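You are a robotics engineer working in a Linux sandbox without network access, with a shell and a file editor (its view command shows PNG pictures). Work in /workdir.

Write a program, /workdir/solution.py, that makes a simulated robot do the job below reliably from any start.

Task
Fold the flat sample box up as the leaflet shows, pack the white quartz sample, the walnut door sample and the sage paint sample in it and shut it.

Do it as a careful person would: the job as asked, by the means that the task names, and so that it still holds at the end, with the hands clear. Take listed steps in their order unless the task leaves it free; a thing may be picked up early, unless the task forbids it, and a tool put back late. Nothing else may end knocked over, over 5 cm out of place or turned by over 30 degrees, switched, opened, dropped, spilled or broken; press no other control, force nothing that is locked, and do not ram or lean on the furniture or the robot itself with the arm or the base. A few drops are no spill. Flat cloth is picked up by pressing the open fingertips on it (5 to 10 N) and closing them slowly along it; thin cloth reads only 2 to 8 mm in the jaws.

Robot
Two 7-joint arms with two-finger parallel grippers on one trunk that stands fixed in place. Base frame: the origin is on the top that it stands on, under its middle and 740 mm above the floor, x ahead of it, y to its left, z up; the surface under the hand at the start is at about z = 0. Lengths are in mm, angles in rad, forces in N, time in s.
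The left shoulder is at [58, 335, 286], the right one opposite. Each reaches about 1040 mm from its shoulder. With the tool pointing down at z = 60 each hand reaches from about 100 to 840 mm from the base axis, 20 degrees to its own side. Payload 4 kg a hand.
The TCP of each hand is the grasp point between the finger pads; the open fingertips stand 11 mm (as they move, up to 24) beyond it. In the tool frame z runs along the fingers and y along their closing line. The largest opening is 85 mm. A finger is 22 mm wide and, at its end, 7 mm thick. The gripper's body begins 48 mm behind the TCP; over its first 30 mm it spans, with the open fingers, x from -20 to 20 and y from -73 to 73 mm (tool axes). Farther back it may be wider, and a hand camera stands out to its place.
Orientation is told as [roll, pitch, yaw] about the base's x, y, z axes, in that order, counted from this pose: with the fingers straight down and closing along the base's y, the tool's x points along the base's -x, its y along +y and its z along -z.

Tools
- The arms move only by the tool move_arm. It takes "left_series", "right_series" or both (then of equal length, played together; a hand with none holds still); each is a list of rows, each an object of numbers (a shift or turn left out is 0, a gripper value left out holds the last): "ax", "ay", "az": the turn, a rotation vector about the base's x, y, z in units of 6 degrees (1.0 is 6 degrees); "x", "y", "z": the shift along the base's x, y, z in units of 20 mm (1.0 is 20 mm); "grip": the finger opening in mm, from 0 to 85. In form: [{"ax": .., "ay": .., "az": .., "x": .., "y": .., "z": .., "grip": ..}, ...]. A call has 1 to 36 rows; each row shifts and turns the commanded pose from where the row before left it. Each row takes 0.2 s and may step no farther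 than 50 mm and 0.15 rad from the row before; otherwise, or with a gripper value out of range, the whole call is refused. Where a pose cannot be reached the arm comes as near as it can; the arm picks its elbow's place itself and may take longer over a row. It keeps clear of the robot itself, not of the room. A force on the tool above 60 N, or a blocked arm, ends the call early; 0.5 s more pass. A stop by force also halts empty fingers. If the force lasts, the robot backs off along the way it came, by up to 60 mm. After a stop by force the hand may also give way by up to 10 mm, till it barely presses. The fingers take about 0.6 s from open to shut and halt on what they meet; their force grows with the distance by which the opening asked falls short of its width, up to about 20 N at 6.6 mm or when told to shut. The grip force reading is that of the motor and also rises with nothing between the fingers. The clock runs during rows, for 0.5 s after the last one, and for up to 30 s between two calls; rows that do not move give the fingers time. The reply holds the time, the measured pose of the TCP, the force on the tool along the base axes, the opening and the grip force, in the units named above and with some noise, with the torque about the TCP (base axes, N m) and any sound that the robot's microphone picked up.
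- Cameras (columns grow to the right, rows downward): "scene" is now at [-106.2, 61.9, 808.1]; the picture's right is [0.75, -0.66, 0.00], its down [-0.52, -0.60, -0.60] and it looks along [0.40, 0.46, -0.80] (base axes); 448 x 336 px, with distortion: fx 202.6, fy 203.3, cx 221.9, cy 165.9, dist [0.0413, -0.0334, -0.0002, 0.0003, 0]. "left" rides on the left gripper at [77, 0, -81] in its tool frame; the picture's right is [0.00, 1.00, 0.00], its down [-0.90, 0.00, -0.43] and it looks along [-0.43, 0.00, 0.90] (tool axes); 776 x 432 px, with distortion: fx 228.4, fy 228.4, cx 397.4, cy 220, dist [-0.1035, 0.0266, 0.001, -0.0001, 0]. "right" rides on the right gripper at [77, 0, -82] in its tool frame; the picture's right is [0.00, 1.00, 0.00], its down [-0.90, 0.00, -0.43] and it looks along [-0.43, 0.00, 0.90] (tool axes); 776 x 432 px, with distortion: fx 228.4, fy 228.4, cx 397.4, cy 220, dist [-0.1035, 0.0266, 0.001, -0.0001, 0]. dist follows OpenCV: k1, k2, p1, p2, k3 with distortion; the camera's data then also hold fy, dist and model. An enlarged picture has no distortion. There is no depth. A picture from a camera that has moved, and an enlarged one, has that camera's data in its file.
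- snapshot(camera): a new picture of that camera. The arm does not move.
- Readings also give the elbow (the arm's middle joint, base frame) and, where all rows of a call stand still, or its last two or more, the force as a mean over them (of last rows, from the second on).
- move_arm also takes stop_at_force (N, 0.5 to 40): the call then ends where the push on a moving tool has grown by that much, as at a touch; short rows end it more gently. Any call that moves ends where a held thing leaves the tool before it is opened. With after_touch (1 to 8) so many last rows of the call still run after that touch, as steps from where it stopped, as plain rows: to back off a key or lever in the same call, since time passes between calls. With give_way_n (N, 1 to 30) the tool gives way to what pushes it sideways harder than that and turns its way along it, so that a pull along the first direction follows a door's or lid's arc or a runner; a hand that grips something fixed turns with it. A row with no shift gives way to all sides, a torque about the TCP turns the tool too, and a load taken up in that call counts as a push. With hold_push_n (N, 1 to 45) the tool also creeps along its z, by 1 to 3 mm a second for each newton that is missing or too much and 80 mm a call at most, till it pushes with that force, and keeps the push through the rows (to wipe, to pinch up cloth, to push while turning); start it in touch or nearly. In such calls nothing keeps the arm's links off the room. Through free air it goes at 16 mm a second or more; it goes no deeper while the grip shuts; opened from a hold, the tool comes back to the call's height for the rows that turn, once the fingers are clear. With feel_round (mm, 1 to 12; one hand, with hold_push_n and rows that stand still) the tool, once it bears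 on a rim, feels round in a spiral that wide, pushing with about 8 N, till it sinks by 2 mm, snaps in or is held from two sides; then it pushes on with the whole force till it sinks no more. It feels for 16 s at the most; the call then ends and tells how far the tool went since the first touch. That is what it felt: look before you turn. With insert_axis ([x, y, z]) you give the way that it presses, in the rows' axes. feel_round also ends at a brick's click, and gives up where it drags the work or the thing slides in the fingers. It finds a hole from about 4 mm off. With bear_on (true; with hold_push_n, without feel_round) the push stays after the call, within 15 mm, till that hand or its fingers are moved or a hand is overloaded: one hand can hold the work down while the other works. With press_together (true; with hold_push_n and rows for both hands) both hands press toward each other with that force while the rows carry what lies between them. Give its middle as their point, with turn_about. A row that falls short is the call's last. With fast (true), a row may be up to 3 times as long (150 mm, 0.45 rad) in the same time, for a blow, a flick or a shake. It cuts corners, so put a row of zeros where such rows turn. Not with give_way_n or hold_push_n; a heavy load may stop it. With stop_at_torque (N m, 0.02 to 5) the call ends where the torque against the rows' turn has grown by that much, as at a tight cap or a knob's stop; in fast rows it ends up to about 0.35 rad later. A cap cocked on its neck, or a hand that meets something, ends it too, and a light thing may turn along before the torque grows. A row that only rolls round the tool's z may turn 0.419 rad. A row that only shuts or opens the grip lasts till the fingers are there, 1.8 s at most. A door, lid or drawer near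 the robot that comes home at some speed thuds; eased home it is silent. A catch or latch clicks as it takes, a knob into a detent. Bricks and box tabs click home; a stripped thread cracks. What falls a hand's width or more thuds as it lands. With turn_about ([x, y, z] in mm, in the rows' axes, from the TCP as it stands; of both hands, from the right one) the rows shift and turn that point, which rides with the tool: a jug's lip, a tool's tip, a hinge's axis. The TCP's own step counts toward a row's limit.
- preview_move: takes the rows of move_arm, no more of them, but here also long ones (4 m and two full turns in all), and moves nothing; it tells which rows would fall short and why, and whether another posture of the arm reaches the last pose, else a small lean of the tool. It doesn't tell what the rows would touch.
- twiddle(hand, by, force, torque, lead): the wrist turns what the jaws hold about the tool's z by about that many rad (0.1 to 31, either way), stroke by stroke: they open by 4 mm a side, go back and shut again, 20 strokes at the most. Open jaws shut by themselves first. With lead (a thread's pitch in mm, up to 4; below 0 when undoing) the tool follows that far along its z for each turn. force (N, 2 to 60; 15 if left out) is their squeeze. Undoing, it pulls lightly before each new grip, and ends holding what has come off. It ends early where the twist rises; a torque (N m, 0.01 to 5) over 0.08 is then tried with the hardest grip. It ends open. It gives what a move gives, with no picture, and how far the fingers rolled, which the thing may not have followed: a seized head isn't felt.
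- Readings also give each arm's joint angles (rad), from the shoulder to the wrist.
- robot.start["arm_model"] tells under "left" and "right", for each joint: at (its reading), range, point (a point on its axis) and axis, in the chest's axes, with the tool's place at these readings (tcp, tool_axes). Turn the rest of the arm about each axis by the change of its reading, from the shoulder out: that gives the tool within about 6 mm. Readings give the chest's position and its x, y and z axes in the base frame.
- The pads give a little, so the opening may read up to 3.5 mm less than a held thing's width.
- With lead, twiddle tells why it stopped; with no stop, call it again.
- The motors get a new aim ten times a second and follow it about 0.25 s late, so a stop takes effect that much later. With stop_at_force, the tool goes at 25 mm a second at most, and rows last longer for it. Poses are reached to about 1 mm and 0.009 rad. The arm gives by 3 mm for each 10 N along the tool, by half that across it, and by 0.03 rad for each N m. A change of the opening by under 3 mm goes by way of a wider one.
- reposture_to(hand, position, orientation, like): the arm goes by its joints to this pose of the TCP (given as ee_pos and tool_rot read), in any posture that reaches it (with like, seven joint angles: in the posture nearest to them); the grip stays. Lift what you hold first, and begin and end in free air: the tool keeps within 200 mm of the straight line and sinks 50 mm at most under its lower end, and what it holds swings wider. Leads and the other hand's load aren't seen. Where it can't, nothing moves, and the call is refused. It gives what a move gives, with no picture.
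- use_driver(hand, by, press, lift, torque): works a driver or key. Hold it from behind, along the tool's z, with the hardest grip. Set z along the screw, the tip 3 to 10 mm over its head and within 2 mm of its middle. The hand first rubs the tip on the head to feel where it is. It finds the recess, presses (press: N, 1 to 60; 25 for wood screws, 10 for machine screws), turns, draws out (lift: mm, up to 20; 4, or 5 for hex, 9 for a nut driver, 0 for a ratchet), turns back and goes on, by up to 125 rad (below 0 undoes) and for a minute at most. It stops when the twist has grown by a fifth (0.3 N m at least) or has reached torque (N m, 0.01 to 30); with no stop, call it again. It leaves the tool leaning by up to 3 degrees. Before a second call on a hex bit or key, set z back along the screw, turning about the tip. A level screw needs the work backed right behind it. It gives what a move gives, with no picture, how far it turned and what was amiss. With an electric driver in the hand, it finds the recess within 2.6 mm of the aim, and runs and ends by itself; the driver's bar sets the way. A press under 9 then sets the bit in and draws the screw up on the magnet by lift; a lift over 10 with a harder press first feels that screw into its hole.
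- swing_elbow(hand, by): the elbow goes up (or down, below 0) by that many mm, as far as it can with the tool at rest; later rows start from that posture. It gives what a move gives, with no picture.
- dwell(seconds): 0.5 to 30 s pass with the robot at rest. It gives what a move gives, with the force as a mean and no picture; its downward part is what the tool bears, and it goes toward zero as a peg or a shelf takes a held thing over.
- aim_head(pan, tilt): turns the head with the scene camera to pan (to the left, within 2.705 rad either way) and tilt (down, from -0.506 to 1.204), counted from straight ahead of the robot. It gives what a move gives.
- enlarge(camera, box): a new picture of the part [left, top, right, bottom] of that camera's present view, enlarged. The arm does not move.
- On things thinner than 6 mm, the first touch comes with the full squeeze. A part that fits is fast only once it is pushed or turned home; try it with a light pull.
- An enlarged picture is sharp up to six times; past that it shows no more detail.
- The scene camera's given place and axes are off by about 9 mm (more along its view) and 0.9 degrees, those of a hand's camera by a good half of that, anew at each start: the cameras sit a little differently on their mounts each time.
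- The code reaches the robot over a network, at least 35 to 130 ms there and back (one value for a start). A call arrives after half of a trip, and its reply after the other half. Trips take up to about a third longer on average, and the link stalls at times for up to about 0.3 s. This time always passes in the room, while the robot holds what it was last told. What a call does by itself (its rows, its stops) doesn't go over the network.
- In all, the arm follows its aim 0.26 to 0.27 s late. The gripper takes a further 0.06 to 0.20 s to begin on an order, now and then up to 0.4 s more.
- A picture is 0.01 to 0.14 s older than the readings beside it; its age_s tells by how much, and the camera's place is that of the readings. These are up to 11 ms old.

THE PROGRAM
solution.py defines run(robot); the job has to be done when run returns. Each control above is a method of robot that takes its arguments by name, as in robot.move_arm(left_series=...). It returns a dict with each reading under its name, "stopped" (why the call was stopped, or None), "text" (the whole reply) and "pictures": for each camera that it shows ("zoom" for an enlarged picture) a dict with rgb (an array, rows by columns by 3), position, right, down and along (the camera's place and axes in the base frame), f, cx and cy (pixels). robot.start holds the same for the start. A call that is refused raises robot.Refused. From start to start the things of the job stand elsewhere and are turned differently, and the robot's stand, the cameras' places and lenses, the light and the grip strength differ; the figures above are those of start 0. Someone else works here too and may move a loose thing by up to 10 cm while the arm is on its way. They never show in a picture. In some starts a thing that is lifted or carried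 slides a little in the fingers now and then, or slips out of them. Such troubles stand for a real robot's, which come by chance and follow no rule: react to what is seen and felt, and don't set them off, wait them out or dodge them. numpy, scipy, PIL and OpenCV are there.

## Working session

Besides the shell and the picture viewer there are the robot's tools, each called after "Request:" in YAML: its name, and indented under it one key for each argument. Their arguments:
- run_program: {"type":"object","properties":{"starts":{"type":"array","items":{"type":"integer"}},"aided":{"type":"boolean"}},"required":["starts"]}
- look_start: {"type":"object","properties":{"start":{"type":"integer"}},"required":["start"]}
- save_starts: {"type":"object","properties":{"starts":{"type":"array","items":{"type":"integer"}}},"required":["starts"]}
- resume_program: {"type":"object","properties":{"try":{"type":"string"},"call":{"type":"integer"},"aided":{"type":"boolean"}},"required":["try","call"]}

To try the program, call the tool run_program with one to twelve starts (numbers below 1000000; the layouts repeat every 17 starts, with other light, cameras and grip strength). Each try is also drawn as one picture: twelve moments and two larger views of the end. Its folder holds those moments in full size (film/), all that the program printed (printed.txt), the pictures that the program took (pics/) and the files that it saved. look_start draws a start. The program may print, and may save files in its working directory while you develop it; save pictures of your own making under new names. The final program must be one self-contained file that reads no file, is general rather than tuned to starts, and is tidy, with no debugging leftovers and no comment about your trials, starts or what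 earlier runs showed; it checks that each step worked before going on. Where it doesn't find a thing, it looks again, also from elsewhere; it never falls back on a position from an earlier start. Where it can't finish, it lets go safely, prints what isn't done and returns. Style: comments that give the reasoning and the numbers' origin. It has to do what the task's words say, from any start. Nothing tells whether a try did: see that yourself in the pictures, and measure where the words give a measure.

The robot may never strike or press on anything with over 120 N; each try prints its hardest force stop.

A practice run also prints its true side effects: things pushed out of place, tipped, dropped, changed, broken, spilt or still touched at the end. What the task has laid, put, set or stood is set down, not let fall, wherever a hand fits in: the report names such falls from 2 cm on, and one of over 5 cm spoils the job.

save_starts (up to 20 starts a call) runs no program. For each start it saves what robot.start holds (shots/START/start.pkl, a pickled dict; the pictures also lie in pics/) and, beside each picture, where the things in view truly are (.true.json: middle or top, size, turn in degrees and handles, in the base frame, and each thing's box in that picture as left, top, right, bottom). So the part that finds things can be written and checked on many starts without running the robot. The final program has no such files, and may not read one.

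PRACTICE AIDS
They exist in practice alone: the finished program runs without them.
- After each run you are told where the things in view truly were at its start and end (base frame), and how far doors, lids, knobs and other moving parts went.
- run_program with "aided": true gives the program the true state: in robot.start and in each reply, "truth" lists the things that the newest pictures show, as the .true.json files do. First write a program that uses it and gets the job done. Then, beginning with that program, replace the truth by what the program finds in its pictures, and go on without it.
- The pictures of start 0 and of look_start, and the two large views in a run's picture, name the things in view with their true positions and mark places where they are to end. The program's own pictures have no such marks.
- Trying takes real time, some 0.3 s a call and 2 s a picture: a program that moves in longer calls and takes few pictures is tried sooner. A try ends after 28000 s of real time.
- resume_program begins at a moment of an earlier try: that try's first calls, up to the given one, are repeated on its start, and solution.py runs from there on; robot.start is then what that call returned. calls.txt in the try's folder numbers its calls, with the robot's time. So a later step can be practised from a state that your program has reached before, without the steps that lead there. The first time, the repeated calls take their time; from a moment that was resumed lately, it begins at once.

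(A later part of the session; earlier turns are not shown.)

```bash
cd /workdir; wc dev/src/*; cat dev/src/55_view.py dev/src/60_eyes.py
```

```text
   116    538   4033 dev/src/10_geometry.py
   160   1264   8454 dev/src/20_arm.py
   111    682   4864 dev/src/30_box.py
   366   2267  18660 dev/src/40_plan.py
   472   3338  22704 dev/src/45_strokes.py
   208   1162  10018 dev/src/50_motion.py
   367   2452  20228 dev/src/55_view.py
   296   1783  15102 dev/src/60_eyes.py
   652   3677  34769 dev/src/65_crew.py
   347   1788  16890 dev/src/70_job.py
  3095  18951 155722 total


# --------------------------------------------------------------------------- pictures

GRID = 4  # pixels between the rays that tell what hides what


class Prisms:
    """Convex outlines with a thickness: the box's panels, the leaflet's sheet."""

    def __init__(self, outlines, thickness, spacing):
        self.planes = np.tile([0.0, 0, 0, 1], (len(outlines), max(map(len, outlines)) + 2, 1))
        rows = []
        for part, corners in enumerate(outlines):
            self.planes[part, :2] = [(0, 0, 1, thickness), (0, 0, -1, 0)]
            corners = corners * [1, 1, 0]
            for k, (a, b) in enumerate(zip(corners, np.roll(corners, -1, 0))):
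                rim = unit(np.cross(b - a, UP))
                rim *= np.sign(rim @ (a - corners.mean(0)))
                self.planes[part, k + 2] = *rim, rim @ a
                count = int(np.linalg.norm(b - a) / spacing)
                rows += [(part, a + (b - a) * (i + 0.5) / count + (face > 0) * thickness * UP, rim, face * UP)
                         for i in range(count) for face in (-1, 1)]
        # Points along the edges, with the normals of the two faces that meet there.
        self.part, self.point, self.rim, self.face = (np.array(column) for column in zip(*rows))

    def depth(self, frames, origin, rays):
        """How far each ray goes before it meets a prism."""
        normals = self.planes[..., :3] @ np.swapaxes(frames[0], 1, 2)
        ahead = self.planes[..., 3] + np.einsum("npi,ni->np", normals, frames[1] - origin)
        facing = np.einsum("npi,ki->pnk", normals, rays, optimize=True)
        reach = ahead.T[..., None] / np.where(facing == 0, 1e-9, facing)
        enter = np.where(facing < 0, reach, 0).max(0)
        return np.where(enter < np.where(facing >= 0, reach, 1e6).min(0), enter, np.inf).min(0)

    def contours(self, frames, origin):
        """The edges that stand out against something farther off, seen from `origin`.

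        For points along them: the prism, the point, the way across the edge to the outside, and
        whether no other prism is behind.
        """
        R = frames[0][self.part]
        point, rim, face = (np.einsum("kij,kj->ki", R, v) for v in (self.point, self.rim, self.face))
        point += frames[1][self.part]
        ray = unit(point - origin)
        across = np.cross(np.cross(rim, face), ray)
        keep = ((rim * ray).sum(1) * (face * ray).sum(1) < 0) & (np.linalg.norm(across, axis=1) > 0.3)
        across = unit(across * np.sign((across * (rim + face)).sum(1))[:, None])
        part, point, across = self.part[keep], point[keep], across[keep]
        beside = point + 1.2 * across - origin
        behind = self.depth(frames, origin, unit(beside))
        keep = behind > np.linalg.norm(beside, axis=1) + 8
        part, point, across, behind = part[keep], point[keep], across[keep], behind[keep]
        farther = self.depth(frames, origin, unit(point + 5 * across - origin))
        return part, point, across, np.isinf(behind) & np.isinf(farther)


def sphere_depth(centres, radii, origin, rays):
    """How far each ray goes before it meets a sphere, leaving out those round its origin."""
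    centres = np.float32(centres - origin)
    squared = (centres ** 2).sum(1) - np.float32(radii) ** 2
    ahead = centres[squared > 200] @ np.float32(rays.T)
    chord = ahead ** 2 - squared[squared > 200, None]
    return np.where((chord > 0) & (ahead > 0), ahead - np.sqrt(np.abs(chord)), np.inf).min(0, initial=np.inf)


def ramp(values, middle, width):
    return np.clip((values - middle) / width, -1, 1)


class View:
    """One picture, with its camera's place and what is known to stand in its way."""

    def __init__(self, camera, picture, mount, spheres):
        self.camera, self.mount = camera, mount  # the mount's error: a shift and a turn
        self.position = np.array(picture["position"], float)
        self.given = Rotation.from_matrix(np.column_stack(
            [picture[axis] for axis in ("right", "down", "along")])).as_matrix()
        self.focal = np.array([picture["f"], picture.get("fy", picture["f"])], float)
        self.centre = np.array([picture["cx"], picture["cy"]], float)
        self.lens = np.array(picture.get("dist", np.zeros(5)), float)
        self.log = np.log(cv2.GaussianBlur(np.float32(picture["rgb"]), (0, 0), 0.7) + 4)
        self.size = np.array(self.log.shape[1::-1])
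        pixels = np.stack(np.meshgrid(*(np.arange(0.0, n, GRID) for n in self.size)), -1)
        self.shape = pixels.shape[:2]
        self.own_rays = self.rays_through(pixels)
        self.widest = float((self.own_rays[:, 2] ** -2).max() - 1)
        self.robot = sphere_depth(*spheres, self.origin, self.rays)
        self.free = self.bare = self.tones = self.likenesses = None

    @property
    def origin(self):
        return self.position + self.given @ self.mount[:3]

    @property
    def axes(self):
        return self.given @ Rotation.from_rotvec(self.mount[3:]).as_matrix()

    @property
    def rays(self):
        return self.own_rays @ self.axes.T

    def rays_through(self, pixels):
        """The rays through pixels, in the camera's own axes."""
        matrix = np.column_stack([np.vstack([np.diag(self.focal), (0, 0)]), (*self.centre, 1)])
        flat = cv2.undistortPoints(np.float64(pixels).reshape(-1, 1, 2), matrix, self.lens)[:, 0]
        return unit(np.column_stack([flat, np.ones(len(flat))]))

    def ground(self, pixels=None, height=0.0):
        """Where the rays, or those through these pixels, come down to a height."""
        rays = self.rays if pixels is None else self.rays_through(pixels) @ self.axes.T
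        return self.origin + rays * ((self.origin[2] - height) / np.maximum(-rays[:, 2:], 1e-3))

    def prepare(self, depth, table, grey):
        """Notes how far each ray gets, and which end on the table, whose colour is `grey`.

        If `table` is None, the thing to be seen stands out against anything, as against the table.
        """
        depth = np.minimum(depth, self.robot).reshape(self.shape)
        self.free = ndimage.minimum_filter(np.float32(np.minimum(depth, 1e4)), 3)
        self.bare = np.float32(self.free > 0 if table is None
                               else (self.free == 1e4) & table.reshape(self.shape))
        self.tones, self.likenesses = tones(self.log) - np.float32(grey), {}

    def project(self, points):
        """Pixels of points; far outside the picture for those behind the camera."""
        x, y, z = np.moveaxis(np.float32(points - self.origin) @ np.float32(self.axes), -1, 0)
        x, y = x / np.maximum(z, 1), y / np.maximum(z, 1)
        r = np.minimum(x * x + y * y, self.widest)
        k1, k2, p1, p2, k3 = self.lens.tolist()
        radial = 1 + r * (k1 + r * (k2 + r * k3))
        bent = np.stack([x * radial + 2 * p1 * x * y + p2 * (r + 2 * x * x),
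                         y * radial + 2 * p2 * x * y + p1 * (r + 2 * y * y)], -1)
        return np.where(((z > 1) & (r < self.widest))[..., None],
                        bent * np.float32(self.focal) + np.float32(self.centre), np.float32(-99))

    def sample(self, image, points, scale=1):
        """Values of an image at points of the room; zero outside the picture."""
        pixels = self.project(points).reshape(-1, 2) / np.float32(scale)
        padded = np.pad(pixels, ((0, -len(pixels) % 1024 or 1024), (0, 0))).reshape(-1, 1024, 2)
        values = cv2.remap(image, padded, None, cv2.INTER_LINEAR)
        return values.reshape(-1, *image.shape[2:])[:len(pixels)].reshape(points.shape[:-1] + image.shape[2:])

    def free_depth(self, points):
        """How far the sight is free toward each point; nought near the picture's border."""
        pixels = np.round(self.project(points) / GRID).astype(int)
        within = ((pixels > 0) & (pixels < np.array(self.shape[::-1]) - 1)).all(-1)
        pixels[~within] = 0
        return np.where(within, self.free[pixels[..., 1], pixels[..., 0]], 0)

    def sees(self, points):
        return self.free_depth(points) > np.linalg.norm(points - self.origin, axis=-1)

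    def contours(self, prisms, frames):
        """Those of the prisms' contours that are in sight; the last tells if the table is behind."""
        part, point, across, alone = prisms.contours(frames, self.origin)
        keep = self.sees(point + 3 * across) & self.sees(point - 3 * across)
        bare = alone & (self.sample(self.bare, point + 4 * across, GRID) > 0.9)
        return part[keep], point[keep], across[keep], bare[keep]

    def likeness(self, kind):
        """For each pixel, from -1 to 1, whether it has the colour of that kind of thing.

        Against the table's grey, the tones (warmth, redness, lightness) are about: card (0.44, 0, 0),
        paper (0.12, 0, 0.34), quartz (0, 0, 0.45), walnut (0.38, 0.2, -0.2), sage (-0.1, -0.32, -0.2).
        """
        if kind in self.likenesses:
            return self.likenesses[kind]
        warmth, redness, light = np.moveaxis(self.tones, -1, 0)
        tests = {"card": lambda: (ramp(warmth, 0.23, 0.2), ramp(-redness, -0.14, 0.03)),
                 "paper": lambda: (ramp(light + warmth, 0.24, 0.15), ramp(-warmth, -0.3, 0.05)),
                 "table": lambda: (ramp(-np.abs(warmth + 0.03), -0.2, 0.05), ramp(light, -0.58, 0.1),
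                                   ramp(-np.abs(redness), -0.15, 0.05)),
                 "white": lambda: (light / 0.22 - np.maximum(warmth - 0.15, 0) / 0.08,),
                 "walnut": lambda: (ramp(redness, 0.1, 0.06), ramp(warmth, 0.15, 0.1)),
                 "sage": lambda: (ramp(-redness, 0.14, 0.09), ramp(-warmth, -0.2, 0.1))}
        return self.likenesses.setdefault(kind, np.min(tests[kind](), 0))

    def evidence(self, kind):
        """The likeness, but nought where something else is known to be in the way."""
        hidden = cv2.resize(np.float32(self.free < 1e4), None, fx=GRID, fy=GRID)
        return self.likeness(kind) * (hidden[:self.size[1], :self.size[0]] < 0.5)

    def edge_profiles(self, likeness, contours, reach):
        """Across each contour point: offsets (mm), and how much of an edge is there (0 to 1).

        Against the table it is the drop in likeness, elsewhere any step in colour.
        """
        _, point, across, bare = contours
        pixel = np.linalg.norm(point - self.origin, axis=1) / self.focal[0]
        step = np.maximum(0.6 * pixel, 0.45)
        count = int(np.ceil(np.median(reach / step))) + 4 if len(step) else 5
        offsets = step[:, None] * np.arange(-count, count + 1)
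        points = point[:, None] + offsets[..., None] * across[:, None]
        kernel = np.array([1, 1.5, 1.2, 0, -1.2, -1.5, -1]) / 3.7
        drop = ndimage.correlate1d(self.sample(likeness, points), kernel, 1) / 1.3
        change = ndimage.correlate1d(self.sample(self.log, points), kernel, 1)
        strength = np.where(bare[:, None], drop, 1.3 * np.tanh(np.linalg.norm(change, axis=-1) / 0.5))
        return offsets[:, 3:-3], (strength * ndimage.minimum_filter1d(self.sees(points), 7, 1))[:, 3:-3]

    def find_edges(self, likeness, contours, reach):
        """For each contour point the offset (mm) of the best edge nearby, and its strength."""
        offsets, strength = self.edge_profiles(likeness, contours, reach)
        rows, inner = np.arange(len(offsets)), slice(1, -1)
        peaks = (strength[:, inner] >= strength[:, :-2]) & (strength[:, inner] > strength[:, 2:])
        rated = strength[:, inner] * peaks * (1 - 0.4 * (offsets[:, inner] / offsets[:, -1:]) ** 2)
        best = rated.argmax(1) + 1
        before, at, after_ = (strength[rows, best + k] for k in (-1, 0, 1))
        share = 0.5 * (before - after_) / np.minimum(before - 2 * at + after_, -1e-6)
        return (offsets[rows, best] + np.clip(share, -0.5, 0.5) * (offsets[:, 1] - offsets[:, 0]),
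                at * peaks[rows, best - 1])


def tones(log):
    """Warmth, redness and lightness from the logarithms of red, green and blue."""
    return log @ np.float32([[1, 0, -1], [1.2, -2, 0.8], [1 / 3] * 3]).T


def lattice(centre, reach, step):
    """Places round a place: within (x, y, yaw) of it, so far apart."""
    axes = [np.arange(-int(r / s), int(r / s) + 1) * s for r, s in zip(reach, step)]
    return centre + np.stack(np.meshgrid(*axes, indexing="ij"), -1).reshape(-1, 3)


def probe(view, image, points, places):
    """An image's values at points of a thing, for each of the places where it might be."""
    parts = np.array_split(places, len(places) * len(points) // 400000 + 1)
    return np.vstack([view.sample(image, on_places(points, part)) for part in parts])


def best_apart(places, scores, count):
    """The best places, leaving out near neighbours of better ones."""
    scores, found = scores.astype(float), []
    for _ in range(count):
        found.append(places[scores.argmax()])
        apart = places - found[-1]
        scores[np.hypot(np.hypot(*apart[:, :2].T), 3 * wrap(apart[:, 2])) < 45] = -np.inf
    return found


class Thing:
    """Prisms in a place on the table, which can be fitted to pictures."""

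    def __init__(self, prisms, kind, own_frames, place, angles):
        self.prisms, self.kind, self.own_frames = prisms, kind, own_frames
        self.place, self.angles = np.array(place, float), dict(angles)

    def changed(self, place=None, angles=()):
        return Thing(self.prisms, self.kind, self.own_frames,
                     self.place if place is None else place, {**self.angles, **dict(angles)})

    def frames(self):
        R, t = (np.array(a) for a in zip(*self.own_frames(self.angles).values()))
        turned, shift = placed(self.place)
        return turned @ R, t @ turned.T + shift

    def depth(self, view):
        return self.prisms.depth(self.frames(), view.origin, view.rays)

    def sweep(self, views, places, gap, overhead=False):
        """For each place, how much more of the thing's colour is just inside its outline than
        just outside: the sum over some 50 pairs of probes, `gap` mm from it, in each picture."""
        frames, (R, t), total = self.frames(), placed(self.place), np.zeros(len(places))
        for view in views:
            _, point, across, alone = self.prisms.contours(frames, t + 3000 * UP if overhead else view.origin)
            pairs = np.flatnonzero(alone)[::int(alone.sum() / 50) + 1]
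            probes = np.vstack([point[pairs] + s * gap * across[pairs] for s in (-1, 1)])
            if len(pairs):
                values = probe(view, view.evidence(self.kind), (probes - t) @ R, places)
                total += values @ np.repeat([1, -1], len(pairs))
< truncated lines 282-384 >
...rray([(-x, -y, 0), (x, -y, 0), (x, y, 0), (-x, y, 0)], float)


BOX_PRISMS = Prisms([outline(name) for name in PANELS], CARD, 6.0)
# The inner wall's two tabs stand out by 3 mm.
BOX_PRISMS.point[(BOX_PRISMS.point[:, 0] == INNER_END) & (np.abs(np.abs(BOX_PRISMS.point[:, 1]) - 50.5) < 16), 0] += 3
SAMPLE_PRISM = Prisms([rectangle(*SAMPLE_HALF[:2])], 2 * SAMPLE_HALF[2], 5.0)
SAMPLE_TOP = Prisms([rectangle(*SAMPLE_HALF[:2])], 0.2, 5.0)
# The leaflet, measured in pictures: a sheet that leans back by 30 degrees over a flat foot.
# Its frame: origin under the foot's middle, y to the back.
SHEET_PRISM = Prisms([rectangle(209.5, 152.5)], 2.0, 10.0)
SHEET_FRAME = turn(EX, 60.0), np.array([0.0, -20.0, 132.0])
FOOT_PRISM = Prisms([rectangle(210, 97)], 4.0, 50.0)
LEAFLET_SOLIDS = Solids([solid(SHEET_FRAME[1], (210, 153, 0), SHEET_FRAME[0], 4),
                         solid((0, 0, 0), (210, 96, 0), rounding=4),
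                         solid((0, 20, 80), (170, 0, 80), rounding=20)])


def lying(prisms, place, height=0.0, kind=None):
    return Thing(prisms, kind, lambda _: {0: (np.eye(3), height * UP)}, place, {})


def body_spheres():
    """The robot's fixed parts as strings of spheres."""
    centres, radii = [], []
    for middle, axes, half, rounding in ROBOT_BODY.items[:-1]:
        along = np.argmax(half)
        for t in np.linspace(-1, 1, int(half[along] / 12) + 2):
            centres.append(middle + t * half[along] * axes[:, along])
            radii.append(rounding + np.sort(half)[1])
    return np.array(centres), np.array(radii)


def best_rectangle(weights):
    """Rows and columns of the block round the middle of an array that has the greatest sum."""
    middle = len(weights) // 2
    bounds = [[middle - 8, middle + 8], [middle - 8, middle + 8]]
    for axis in (0, 1) * 4:
        low, high = bounds[1 - axis]
        running = np.r_[0, np.cumsum(np.moveaxis(weights, axis, 0)[:, low:high].sum(1))]
        bounds[axis] = [running[:middle].argmin(), middle + running[middle:].argmax()]
    return running[bounds[1][1]] - running[bounds[1][0]], bounds


def sample_thing(name, place, floor):
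    """What shows of a sample. On the table, the white one's flanks are as grey as the table."""
    kind = name.split()[0]
    if kind == "white" and not floor:
        return lying(SAMPLE_TOP, place, 2 * SAMPLE_HALF[2], kind)
    return lying(SAMPLE_PRISM, place, floor, kind)


class Eyes:
    """Finds the table, the leaflet, the box and the samples in pictures, and keeps track of them."""

    def __init__(self, hands):
        self.hands = hands
        self.mounts = {camera: np.zeros(6) for camera in CAMERAS}
        self.greys = {}  # the table's tones in each camera
        self.room = self.leaflet = self.box = None
        self.loose = {}  # the place of each sample that is not packed
        self.packed = {}  # the places of the others, in the box's frame
        self.heights = dict.fromkeys(BERTHS, 0.0)  # of each sample's underside

    @property
    def place(self):
        return self.box.place

    @property
    def angles(self):
        return self.box.angles

    @property
    def samples(self):
        return {**self.loose, **{name: outside(self.place, spot) for name, spot in self.packed.items()}}

    def sample_solids(self, but=None):
        return Solids(sample_solid(spot) for name, spot in self.samples.items() if name != but)

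    # ---- pictures

    def view(self, camera, reply=None):
        """The picture that a reply holds, or a new one."""
        reply = reply or self.hands.call("snapshot", camera=camera)
        centres, radii = [[part] for part in body_spheres()]
        for hand, arm in self.hands.arms.items():
            readings = reply if hand + "_ee_pos" in reply else self.hands.reply
            centres.append(arm.spheres(readings[hand + "_joint angles"], readings[hand + "_grip_width"]))
            radii.append(RADII)
        view = View(camera, reply["pictures"][camera], self.mounts[camera],
                    (np.vstack(centres), np.concatenate(radii)))
        self.prepare([view], "box")
        return view

    def head_views(self, pans):
        """Pictures of the table from the head, turned to these sides."""
        for pan in pans:
            self.hands.call("aim_head", pan=float(pan), tilt=1.1)
            yield self.view("scene")

    def lens(self, hand):
        """The place of a hand's camera in the tool's frame."""
        start = self.hands.robot.start
        P, R = tool_pose(start, hand)
        return R.T @ (start["pictures"][hand]["position"] - P)

    def prepare(self, views, subject):
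        """Readies pictures for a look at one thing: all the others are in its way."""
        things = {name: lying(SAMPLE_PRISM, spot, self.heights[name])
                  for name, spot in self.samples.items()}
        if self.leaflet:
            things.update(leaflet=self.leaflet, foot=lying(FOOT_PRISM, self.leaflet.place))
        if self.box:
            things["box"] = self.box
        for view in views:
            depths = {name: thing.depth(view) for name, thing in things.items()}
            ground = view.ground()
            table = (self.room.on_table(ground) > 0 if self.room
                     else np.linalg.norm(ground, axis=1) < 750)
            tone = tones(view.log[::GRID, ::GRID]).reshape(-1, 3)
            grey = (table & np.isinf(np.min([view.robot, *depths.values()], 0)) & (tone[:, 2] > 3.8)
                    & (np.abs(tone[:, 0]) < 0.22) & (np.abs(tone[:, 1]) < 0.16))
            if grey.sum() > 150:
                # Until the leaflet is found, its lighter and warmer paper is among these pixels.
                self.greys[view.camera] = np.percentile(tone[grey], 50 if self.leaflet else 25, axis=0)
            others = [depth for name, depth in depths.items() if name != subject]
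            view.prepare(np.min([view.robot, *others], 0), None if subject in BERTHS else table,
                         self.greys.get(view.camera, (0, 0, 4.9)))

    # ---- the first look round

    def find_leaflet(self, views):
        """The leaflet stands within reach, and faces the robot more than not."""
        places = lattice(np.zeros(3), (850, 850, 177), (20, 20, 6))
        back = (turn(UP, places[:, 2]) @ EY * places)[:, :2].sum(1)
        places = places[(back > 100) & (np.hypot(*places[:, :2].T) < 850)]
        leaflet = Thing(SHEET_PRISM, "paper", lambda _: {0: SHEET_FRAME}, np.zeros(3), {})
        self.prepare(views, "leaflet")
        leaflet.search(views, places, overhead=True)
        self.leaflet = leaflet

    def find_blank(self, views):
        places = lattice(np.zeros(3), (800, 800, 177), (20, 20, 6))
        box = Thing(BOX_PRISMS, "card", panel_frames, np.zeros(3), {})
        self.prepare(views, "box")
        box.search(views, places[np.hypot(*places[:, :2].T) < 800], overhead=True)
        self.box = box

    def seek_box(self, views):
        """Looks for the box near where it was, and then as far off as it may have been moved."""
        self.prepare(views, "box")
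        for reach in ((0, 0, 0), (120, 120, 36)):
            box = self.box.changed()
            box.search(views, lattice(box.place, reach, (20, 20, 6)))
            box.fit(views, {"place": 10}, (6, 4))
            if box.borne_out(views, 4) > 0.6:
                self.box = box
                return True
        return False

    def calibrate(self, close, far):
        """Fits the blank's place and the cameras' mounts to pictures taken from several sides;
        tells if they all agree then."""
        for reaches in ((10, 7, 5, 3), (3, 2, 1.5, 1.5)):
            self.prepare(close, "box")
            self.box.fit(close, {"place": 15}, reaches, HANDS)
        self.prepare(far, "box")
        self.box.fit(far, {"place": 0.1}, (20, 12, 8), ["scene"])
        return min(self.box.borne_out([view]) for view in close) > 0.7

    def follow_leaflet(self, views):
        self.prepare(views, "leaflet")
        self.leaflet.fit(views, {"place": 15}, (14, 8, 5, 3))
        return np.mean(self.leaflet.agreement(views, 3)[2] > 0.45) > 0.6

    def find_room(self, views, spare):
        """The table is the rectangle round the robot that holds the most grey; a wall rises from
        the edge behind the leaflet. The furniture is taken as larger by `spare`."""
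        cell, half = 8.0, 150
        points = np.stack([*np.mgrid[-half:half + 1, -half:half + 1] * cell,
                           np.zeros((2 * half + 1,) * 2)], -1)
        self.prepare(views, None)
        votes = sum(view.sample(view.evidence("table"), points) * 300 * view.origin[2]
                    / ((points - view.origin) ** 2).sum(-1) for view in views)
        weights = np.clip(4 * votes, -1, 1) - 0.03  # what no picture shows is not counted on
        weights[(LEAFLET_SOLIDS.moved(*placed(self.leaflet.place)).distance(points) < 0)] = 0.5
        found = []
        for yaw in self.leaflet.place[2] + np.arange(-40, 40, 0.5):
            matrix = cv2.getRotationMatrix2D((half, half), -yaw, 1.0)
            found.append((*best_rectangle(cv2.warpAffine(np.float32(weights), matrix, weights.shape)), yaw))
        _, bounds, yaw = max(found, key=lambda fit: fit[0])
        axes = turn(UP, yaw)
        edges = [(*sign * axes[:2, axis], sign * (bounds[axis][sign > 0] - half - 0.5) * cell)
                 for axis in (0, 1) for sign in (-1, 1)]
        wall = solid(axes[:, 1] * (edges[3][2] + 500), (3000, 500, 3000), axes, 4)
        furniture = Solids([wall]) + LEAFLET_SOLIDS.moved(*placed(self.leaflet.place))
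        self.room = Room(Solids((c, A, h, r + spare) for c, A, h, r in furniture.items), edges)

    # ---- keeping track of the box

    def follow_box(self, views, worked=()):
        """Fits the box to new pictures; tells if they leave no doubt about it.

        `worked` holds a row of possible settings for each hinge that a stroke has turned. The
        other hinges only creep, and the box shifts by a few mm under a stroke.
        """
        self.prepare(views, "box")
        names = [name for options in worked for name in options[0]]
        skipped = [number for name in names for number in riding_on(name)]
        doubts = {"place": 6, **{name: 1.5 for name, angle in self.angles.items() if abs(angle) > 3}}
        box = self.box.changed()
        box.fit(views, doubts, (9, 6, 3), skipped=skipped)
        margins = [box.turn_to_fit(views, options) for options in worked]
        doubts = box.fit(views, {**doubts, **dict.fromkeys(names, 4)}, (3, 2, 1.5))
        hits, misses = box.tally(views, 1.5)
        self.debug = margins, doubts, (hits, misses), box
        if misses > 0.7 * hits + 8:
            raise Moved("the box is not where it was")
        if hits < 1.5 * misses + 6:
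            return False
        self.box = box
        return min(margins, default=9) > 4 and doubts["place"] < 1.2 and all(doubts[name] < 3 for name in names)

    # ---- the samples

    def likely_spots(self, name, views):
        """The places of patches with a sample's colour and about its size, the likeliest first."""
        kind, found = name.split()[0], []
        # How much lighter white is than the table depends on the shadows and on the exposure.
        for view, level in itertools.product(views, (0.0, 0.5, 1.0, 1.5) if kind == "white" else (0.0,)):
            mask = np.uint8(view.likeness(kind) > level)
            for border in cv2.findContours(mask, cv2.RETR_LIST, cv2.CHAIN_APPROX_NONE)[0]:
                if len(border) < 14:
                    continue
                corners = view.ground(border, SAMPLE_HALF[2] * (1 + (kind == "white")))
                middle, sides, yaw = cv2.minAreaRect(np.float32(corners[:, :2]))
                spot = np.array([*middle, yaw + 90 * (sides[1] > sides[0])])
                misfit = np.abs(np.log((np.sort(sides)[::-1] + 1) / (2 * SAMPLE_HALF[:2]))).sum()
                if misfit < 0.9 and self.room.on_table(spot) > -20 and view.sees(np.array([*middle, 40.0])):
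                    found.append((misfit + np.linalg.norm(corners[0] - view.origin) / 1000, spot))
        spots = []
        for _, spot in sorted(found, key=lambda entry: entry[0]):
            if all(np.linalg.norm((spot - other)[:2]) > 15 for other in spots):
                spots.append(spot)
        return spots[:8]

    def colour_share(self, name, view, spot):
        """How much of a sample's top has its colour, were it on this spot; None if it is not in
        good sight. A low camera sees too little of the top, and a far one sees it too coarsely."""
        face = lattice(np.zeros(3), (40, 16, 0), (10, 8, 1)) + (self.heights[name] + 21) * UP
        face = on_places(face, spot)
        ray, shown = face.mean(0) - view.origin, view.sees(face)
        if np.linalg.norm(ray) > min(-1.9 * ray[2], 650) or shown.mean() < 0.5:
            return None
        return np.mean(view.sample(view.likeness(name.split()[0]), face[shown]) > 0)

    def fit_sample(self, name, view, spot):
        """Notes a sample's place if the picture shows its colour and its outline near this spot."""
        thing = sample_thing(name, spot, self.heights[name])
        if (self.colour_share(name, view, spot) is None
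                or thing.fit([view], {"place": 10}, (12, 8, 5, 3, 2))["place"] > 2.5
                or thing.borne_out([view], 1.5) < 0.72
                or (self.colour_share(name, view, thing.place) or 0) < 0.6):
            return False
        yaw = self.loose.get(name, spot)[2]
        self.loose[name] = np.r_[thing.place[:2], yaw + wrap(thing.place[2] - yaw, 180)]
        return True

    def follow_sample(self, name, views):
        """Looks for a sample where it was, and then anywhere in these pictures; True if found."""
        def fits(spot):
            nearest = sorted(views, key=lambda view: np.linalg.norm(view.origin - spot * [1, 1, 0]))
            return any(self.fit_sample(name, view, spot) for view in nearest)

        self.prepare(views, name)
        return name in self.loose and fits(self.loose[name]) or any(map(fits, self.likely_spots(name, views)))

    def is_gone(self, name, view):
        """Whether a picture clearly shows that a sample is not on its spot."""
        self.prepare([view], name)
        share = self.colour_share(name, view, self.loose[name])
        return share is not None and share < 0.4

    def least_seen(self, views):
        """The spots of the table that these pictures show worst, the nearest to the robot first."""
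        spots = lattice(np.zeros(3), (1000, 1000, 0), (100, 100, 1))
        spots = spots[self.room.on_table(spots) > 0]
        spots = spots[(self.room.solids.distance(spots) > 20) & (np.linalg.norm(spots, axis=1) < 900)]
        near = np.min([np.where(view.sees(spots + 22 * UP), np.linalg.norm(spots - view.origin, axis=1), 2e3)
                       for view in views], 0)
        return spots[np.argsort(np.linalg.norm(spots, axis=1) / 3 - near)]
```

```bash
cd /workdir; cat dev/src/65_crew.py | head -330
```

```text
# --------------------------------------------------------------------------- the two hands at work

OVER_LEAFLET = 330.0  # a TCP this high clears the leaflet, whose top is at 265 mm


class Crew:
    """Brings the hands to their places at the box, and the box and the samples to theirs."""

    def __init__(self, robot):
        self.hands = Hands(robot)
        self.arms = self.hands.arms
        self.seen = Eyes(self.hands)
        self.rng = np.random.default_rng(0)
        self.holder = None  # the hand that holds the box
        self.carrier = None  # the hand that holds a sample
        self.missing = set()  # samples that are not where they were last seen
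        self.sought = set()  # those that have been looked for during the present step

    # ---- getting into place

    def box_solids(self):
        return raised_solids(self.seen.angles).moved(*placed(self.seen.place))

    def obstacles(self, but=None):
        return self.seen.room.solids + self.seen.sample_solids(but)

    def around(self, hand):
        """Everything that this arm has to pass, the other arm too."""
        other = OTHER[hand]
        return (self.obstacles() + self.box_solids()
                + arm_solids(self.arms[other], self.hands.joints(other), self.hands.grip[other]))

    def in_room(self, poses):
        """Poses of the box's frame in the robot's."""
        turned, shift = placed(self.seen.place)
        return poses[0] @ turned.T + shift, turned @ poses[1], poses[2]

    def posture_for(self, hand, poses, swivel, around):
        """A posture from which the arm, left to itself, goes through the poses; and its spheres."""
        arm = self.arms[hand]
        starts = arm.postures(poses[0][0], poses[1][0], swivel)
        P, R, opening = densify(*poses, 20.0, 0.1)
        paths, kept = arm.follow(starts, P, R)
        room = posture_room(arm, paths, opening, around, working=True).min(1)
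        spare = np.minimum(arm.joint_room(paths).min(1), arm.joint_room(starts))
        good = np.flatnonzero(kept.all(1) & (room > MARGIN / 2) & (spare > JOINT_MARGIN))
        if not len(good):
            return None
        best = min(good, key=lambda i: np.abs(starts[i] - self.hands.joints(hand)).max())
        return starts[best], arm.spheres(paths[best], opening)

    def let_go(self):
        """Takes the holding hand off the box."""
        if self.holder:
            hand, self.holder = self.holder, None
            self.hands.aim[hand] = self.hands.pose(hand)
            # The arm's sideways strain is taken off first, or it would drag the box along.
            at = self.hands.aim[hand][0] + self.hands.give(hand) @ (self.hands.force(hand) * [1, 1, 0]) * [1, 1, 0]
            self.hands.must_move(hand, at + np.outer([6, 55], UP))
            self.note("let go", hand)
            self.hands.must_move(hand, at + HOVER * UP)

    def rest_postures(self, hand):
        """Postures with the elbow high and the hand hanging, turned to all sides."""
        signs, roll = self.arms[hand].signs, self.hands.joints(hand)[6]
        return np.array([np.r_[np.array([a, lift, 0, bend, 0, wrist]) * signs[:6], np.clip(roll, -2.6, 2.6)]
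                         for a in np.radians(range(-165, 166, 15))
                         for lift, bend, wrist in ((0, 1.5, 1.4), (-0.35, 1.75, 1.5), (-0.2, 1.0, 1.85))])

    def make_way(self, hand, swept):
        """Moves an idle arm out of the spheres that the other one is going to sweep."""
        arm, now = self.arms[hand], self.hands.joints(hand)
        rests = np.vstack([now, self.rest_postures(hand)])
        swept = swept.reshape(1, -1, 3)
        gaps = gap_between(arm.spheres(rests, self.hands.grip[hand]), RADII, swept,
                           np.tile(RADII, swept.shape[1] // len(RADII)))[:, 0]
        if gaps[0] > 2 * ARM_GAP:
            return
        room = posture_room(arm, rests, self.hands.grip[hand], self.around(hand))
        cost = np.abs(rests - now).max(1) - np.minimum(gaps, 200) / 200 - np.minimum(room, 60) / 60
        for i in np.argsort(cost):
            if i and gaps[i] > 3 * ARM_GAP and room[i] > 2 * MARGIN:
                if self.hands.travel(hand, rests[i], self.around(hand), self.rng):
                    return
        raise NoRoute(f"the {hand} arm finds no place to wait in")

    def keep_off(self, hand, points):
        """Moves an idle arm away if the box is going to pass through these points near it."""
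        balls = self.arms[hand].spheres(self.hands.joints(hand), self.hands.grip[hand])
        points = points.reshape(1, -1, 3)
        if gap_between(balls[None], RADII, points, np.zeros(points.shape[1]))[0, 0] < 2 * MARGIN:
            self.make_way(hand, np.concatenate([balls[None]] * 2))

    def go_to(self, hand, posture, opening, load=0.0):
        """Travels there; if the other arm is idle and bars the way, it steps aside first."""
        other, arm = OTHER[hand], self.arms[hand]
        for way in (posture, joint_line(self.hands.joints(hand), posture)):
            if self.holder != other:
                self.make_way(other, arm.spheres(way, opening or self.hands.grip[hand]))
            if self.hands.travel(hand, posture, self.around(hand), self.rng, opening, load):
                return
        raise NoRoute(f"the {hand} arm finds no route")

    def view_from_elsewhere(self, hand, points, earlier, distances=(300, 370, 440)):
        """Takes a hand to where its camera sees most of these points, and from another side than
        the earlier views did; gives its picture, or None."""
        lens, around = self.seen.lens(hand), self.around(hand)
        ways = sight_ways(lens, points.mean(0), distances)
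        still = self.obstacles() + self.box_solids()
        numbers, swivels, scores, _ = ways.rate(self.arms[hand], np.zeros(3),
                                                around if self.holder else still, Solids(), 2.5 * MARGIN)
        R = ways.R[numbers, 0]
        lenses = ways.P[numbers, 0] + R @ lens
        rays = points - lenses[:, None]
        x, y, z = np.moveaxis(rays @ R, -1, 0)
        passed = lenses[:, None, None] + rays[:, :, None] * np.linspace(0.2, 0.85, 12)[:, None]
        shown = ((np.abs(y) < 1.2 * z) & (x < 0.25 * z) & (x > -0.85 * z)
                 & (around.distance(passed).min(-1) > 0))
        worth = scores + 60 * shown.mean(1) - np.linalg.norm(lenses - self.hands.pose(hand)[0], axis=1) / 40
        for view in earlier:
            turned = 1 - R[:, :, 1] @ view.axes[:, 0]
            worth -= 25 * np.exp(-turned) + 25 * np.exp(-np.linalg.norm(lenses - view.origin, axis=1) / 120)
        for i in np.argsort(-worth)[:8]:
            found = self.posture_for(hand, ways.path(numbers[i], np.zeros(3)), swivels[i], still)
            if found:
                try:
                    self.go_to(hand, found[0], 85.0)
                    return self.seen.view(hand)
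                except NoRoute:
                    continue
        return None

    def survey(self):
        """Finds the leaflet, the table, the blank and the samples, and the cameras' mounts.

        The head's pictures show things to some 20 mm, which is enough to move the hands about.
        """
        seen = self.seen
        far = [seen.view(camera, self.hands.robot.start) for camera in CAMERAS]
        far += seen.head_views((-0.9, 0.9, 0.0))
        seen.find_leaflet(far)
        seen.find_blank(far)
        seen.find_room(far, 20.0)
        self.trace("first", seen.leaflet.place, seen.place, seen.room.edges[:, 2])
        for hand in HANDS:
            self.hands.shift(hand, max(OVER_LEAFLET - self.hands.pose(hand)[0][2], 0) * UP, step=25.0)
        taken, close = [], []
        for hand in HANDS * 8:
            view = self.view_from_elsewhere(hand, on_places(box_points({}, 120.0), seen.place),
                                            [v for v in taken if v.camera == hand])
            if view is None:
                continue
            taken.append(view)
            before = seen.place.copy()
            if not seen.seek_box([view]):
                self.trace("lost")
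                seen.find_blank([view, *seen.head_views((-0.9, 0.9, 0.0))])
                continue
            self.trace("close", seen.place)
            close = (close if misplacement(seen.place, before) < 28 else []) + [view]
            if all(sum(v.camera == h for v in close) >= 3 for h in HANDS):
                if seen.calibrate(close, [v for v in far if v.camera == "scene"]):
                    break
                self.trace("disagree", [seen.box.borne_out([view]) for view in close])
                close = close[2:]
        else:
            raise Trouble("the flat box is not to be found")
        self.trace("leaflet", seen.follow_leaflet(far + taken), seen.leaflet.place)
        seen.find_room(far + taken, 0.0)
        for name in BERTHS:
            if not self.find_sample(name, taken, far[-3:]):
                raise Trouble(f"the {name} is not to be found")
            self.trace(name, seen.samples[name], len(taken))

    def view_of(self, points, earlier, distances=(300, 370, 440)):
        """A new picture of these points, by whichever free hand can get one; or None."""
        for hand in sorted(HANDS, key=lambda h: np.linalg.norm(self.hands.pose(h)[0] - points.mean(0))):
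            view = hand != self.holder and self.view_from_elsewhere(hand, points, earlier, distances)
            if view:
                return view
        return None

    def find_sample(self, name, near, far):
        """Looks for a sample, from ever new places, till a near picture shows it; False if none
        does. The pictures that it takes are added to `near`."""
        seen, tried = self.seen, []
        last = [seen.loose[name]] if name in seen.loose else []
        for _ in range(10):
            if near and seen.follow_sample(name, near):
                return True
            seen.prepare(near + far, name)
            for spot in [*last, *seen.likely_spots(name, near + far), *seen.least_seen(near + far)]:
                target = spot * [1, 1, 0] + 20 * UP
                if all(np.linalg.norm(target - other) > 90 for other in tried):
                    tried.append(target)
                    view = self.view_of(target + rectangle(50, 50), near[-1:], (260, 330, 400))
                    if view:
                        near.append(view)
                        break
        return False

    def find_missing(self):
        """Finds the samples that have gone from their places. One that is not seen anywhere else
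        may only have been hidden, and is looked for again when a hand gets to its place."""
        while self.missing:
            self.let_go()
            name = self.missing.pop()
            self.sought.add(name)
            self.trace("missing", name, self.find_sample(name, [], list(self.seen.head_views((-0.9, 0.9, 0.0)))))

    def find_box(self):
        """Looks for the box from above, and measures all its folds anew."""
        seen, views = self.seen, []
        self.let_go()
        for hand in HANDS:
            self.hands.shift(hand, max(OVER_LEAFLET - self.hands.pose(hand)[0][2], 0) * UP, step=25.0)
        for _ in range(6):
            view = self.view_of(on_places(box_points(seen.angles, 120.0), seen.place), views)
            views = views[-1:] + [view] * bool(view)
            if view and seen.seek_box(views):
                try:
                    if seen.follow_box(views, all_outcomes(seen.angles)) or len(views) > 1:
                        return
                except Moved:
                    continue
        raise Trouble("the box is not to be found")

    def look(self, hand, worked=()):
        """Follows the box in the hands' pictures, this hand's first. Hinges that a stroke has
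        turned are looked at from elsewhere too, till there is no doubt about them."""
        seen, views = self.seen, []
        moving = [name for options in worked for name in options[0]]
        for camera in (hand, OTHER[hand]) + (None, None) * bool(worked):
            view = seen.view(camera) if camera else self.view_of(
                on_places(box_points(seen.angles, 40.0, moving), seen.place), views, (240, 300, 370))
            if view is None:
                break
            views.append(view)
            try:
                sure = seen.follow_box(views, worked)
            except Moved:
                self.trace("contradicted", seen.debug[2])
                self.find_box()
                break
            if sure:
                break
        self.missing.update(name for name in set(seen.loose) - self.sought if seen.is_gone(name, views[0]))
        self.trace("look", len(views))

    def look_at_box(self, hand):
        """The last look before a hand goes down to the box."""
        before, pose = self.seen.place.copy(), self.hands.pose(hand)[0]
        self.look(hand)
        if misplacement(self.seen.place, before) > 20 or np.linalg.norm(self.hands.pose(hand)[0] - pose) > 5:
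            raise Moved("the box has been moved")
        if self.missing:
            raise Moved("a sample has been moved")

    def join(self, ways, rated, least=-np.inf):
        """Brings the free hand to the start of one of its rated ways, while the holding hand
        stays where it is; tells which way, or None."""
        hand, place = OTHER[self.holder], self.seen.place
        holding = self.arms[self.holder].spheres(self.hands.joints(self.holder),
                                                 self.hands.grip[self.holder])[None]
        numbers, swivels, scores, balls = rated
        if not len(numbers):
            return None
        gaps = gap_between(balls.reshape(len(balls), -1, 3), np.tile(RADII, balls.shape[1]),
                           holding, RADII)[:, 0]
        order = np.argsort(-scores - np.minimum(gaps, 40) / 2)
        for i in order[((gaps > ARM_GAP / 2) & (scores > least))[order]][:10]:
            found = self.posture_for(hand, ways.path(numbers[i], place), swivels[i], self.obstacles())
            if (found and gap_between(found[1], RADII, holding, RADII).min() > ARM_GAP / 2
                    and self.hands.travel(hand, found[0], self.around(hand), self.rng,
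                                          ways.opening[numbers[i], 0])):
                return numbers[i]
        return None

    def hold_suits(self, step):
        """Whether the holding hand can stay where it is for this step."""
        if (not self.holder or step.hold is None or self.hands.force(self.holder)[2] < 18
                or step.shove is not None and np.linalg.norm(step.shove) > 10):
            return False
        R, t = placed(self.seen.place)
        P, rot = self.hands.pose(self.holder)
        spots = step.hold.tips[:, -1]
        balls = (self.arms[self.holder].spheres(self.hands.joints(self.holder), 0) - t) @ R
        return (np.linalg.norm(spots - R.T @ (P + TIP * rot[:, 2] - t), axis=1).min() < 20
                and (step.hold.beside.distance(balls) - RADII)[FINGER_SPHERES:].min() > 6)

    def take_places(self, step):
        """Puts one hand on the box and the other at the start of its stroke; returns that hand
        and the choice of its way."""
        room, place = self.obstacles(), self.seen.place
        pairs = step.pairs(self.arms, place, room)
        if self.hold_suits(step) and pairs:
            hand = OTHER[self.holder]
            best = max(step.rate_work(self.arms, h, place, room, MARGIN)[2].max(initial=-1e3)
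                       for h in HANDS)
            way = self.join(step.work, step.rate_work(self.arms, hand, place, room, MARGIN), best - 14)
            if way is not None:
                self.look_at_box(hand)
                return hand, step.work.choices[way]
        self.let_go()
        postures = {}

        def posture(hand, ways, way, swivel):
            key = hand, id(ways), way, swivel
            if key not in postures and len(postures) < 40:
                postures[key] = self.posture_for(hand, ways.path(way, place), swivel, room)
            return postures.get(key)

        for _, hand, way, swivel, hold, hold_swivel in pairs:
            work = posture(hand, step.work, way, swivel)
            if not work:
                continue
            if hold is None:
                self.make_way(OTHER[hand], work[1])
                self.keep_off(OTHER[hand], on_places(step.points, place))
                break
            press = posture(OTHER[hand], step.hold, hold, hold_swivel)
            if press and gap_between(work[1], RADII, press[1], RADII).min() > ARM_GAP / 2:
                self.go_to(OTHER[hand], press[0], 0)
                self.look_at_box(OTHER[hand])
                self.press(OTHER[hand], step.hold, hold)
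                break
        else:
            raise OutOfReach("the arms cannot get at it")
```

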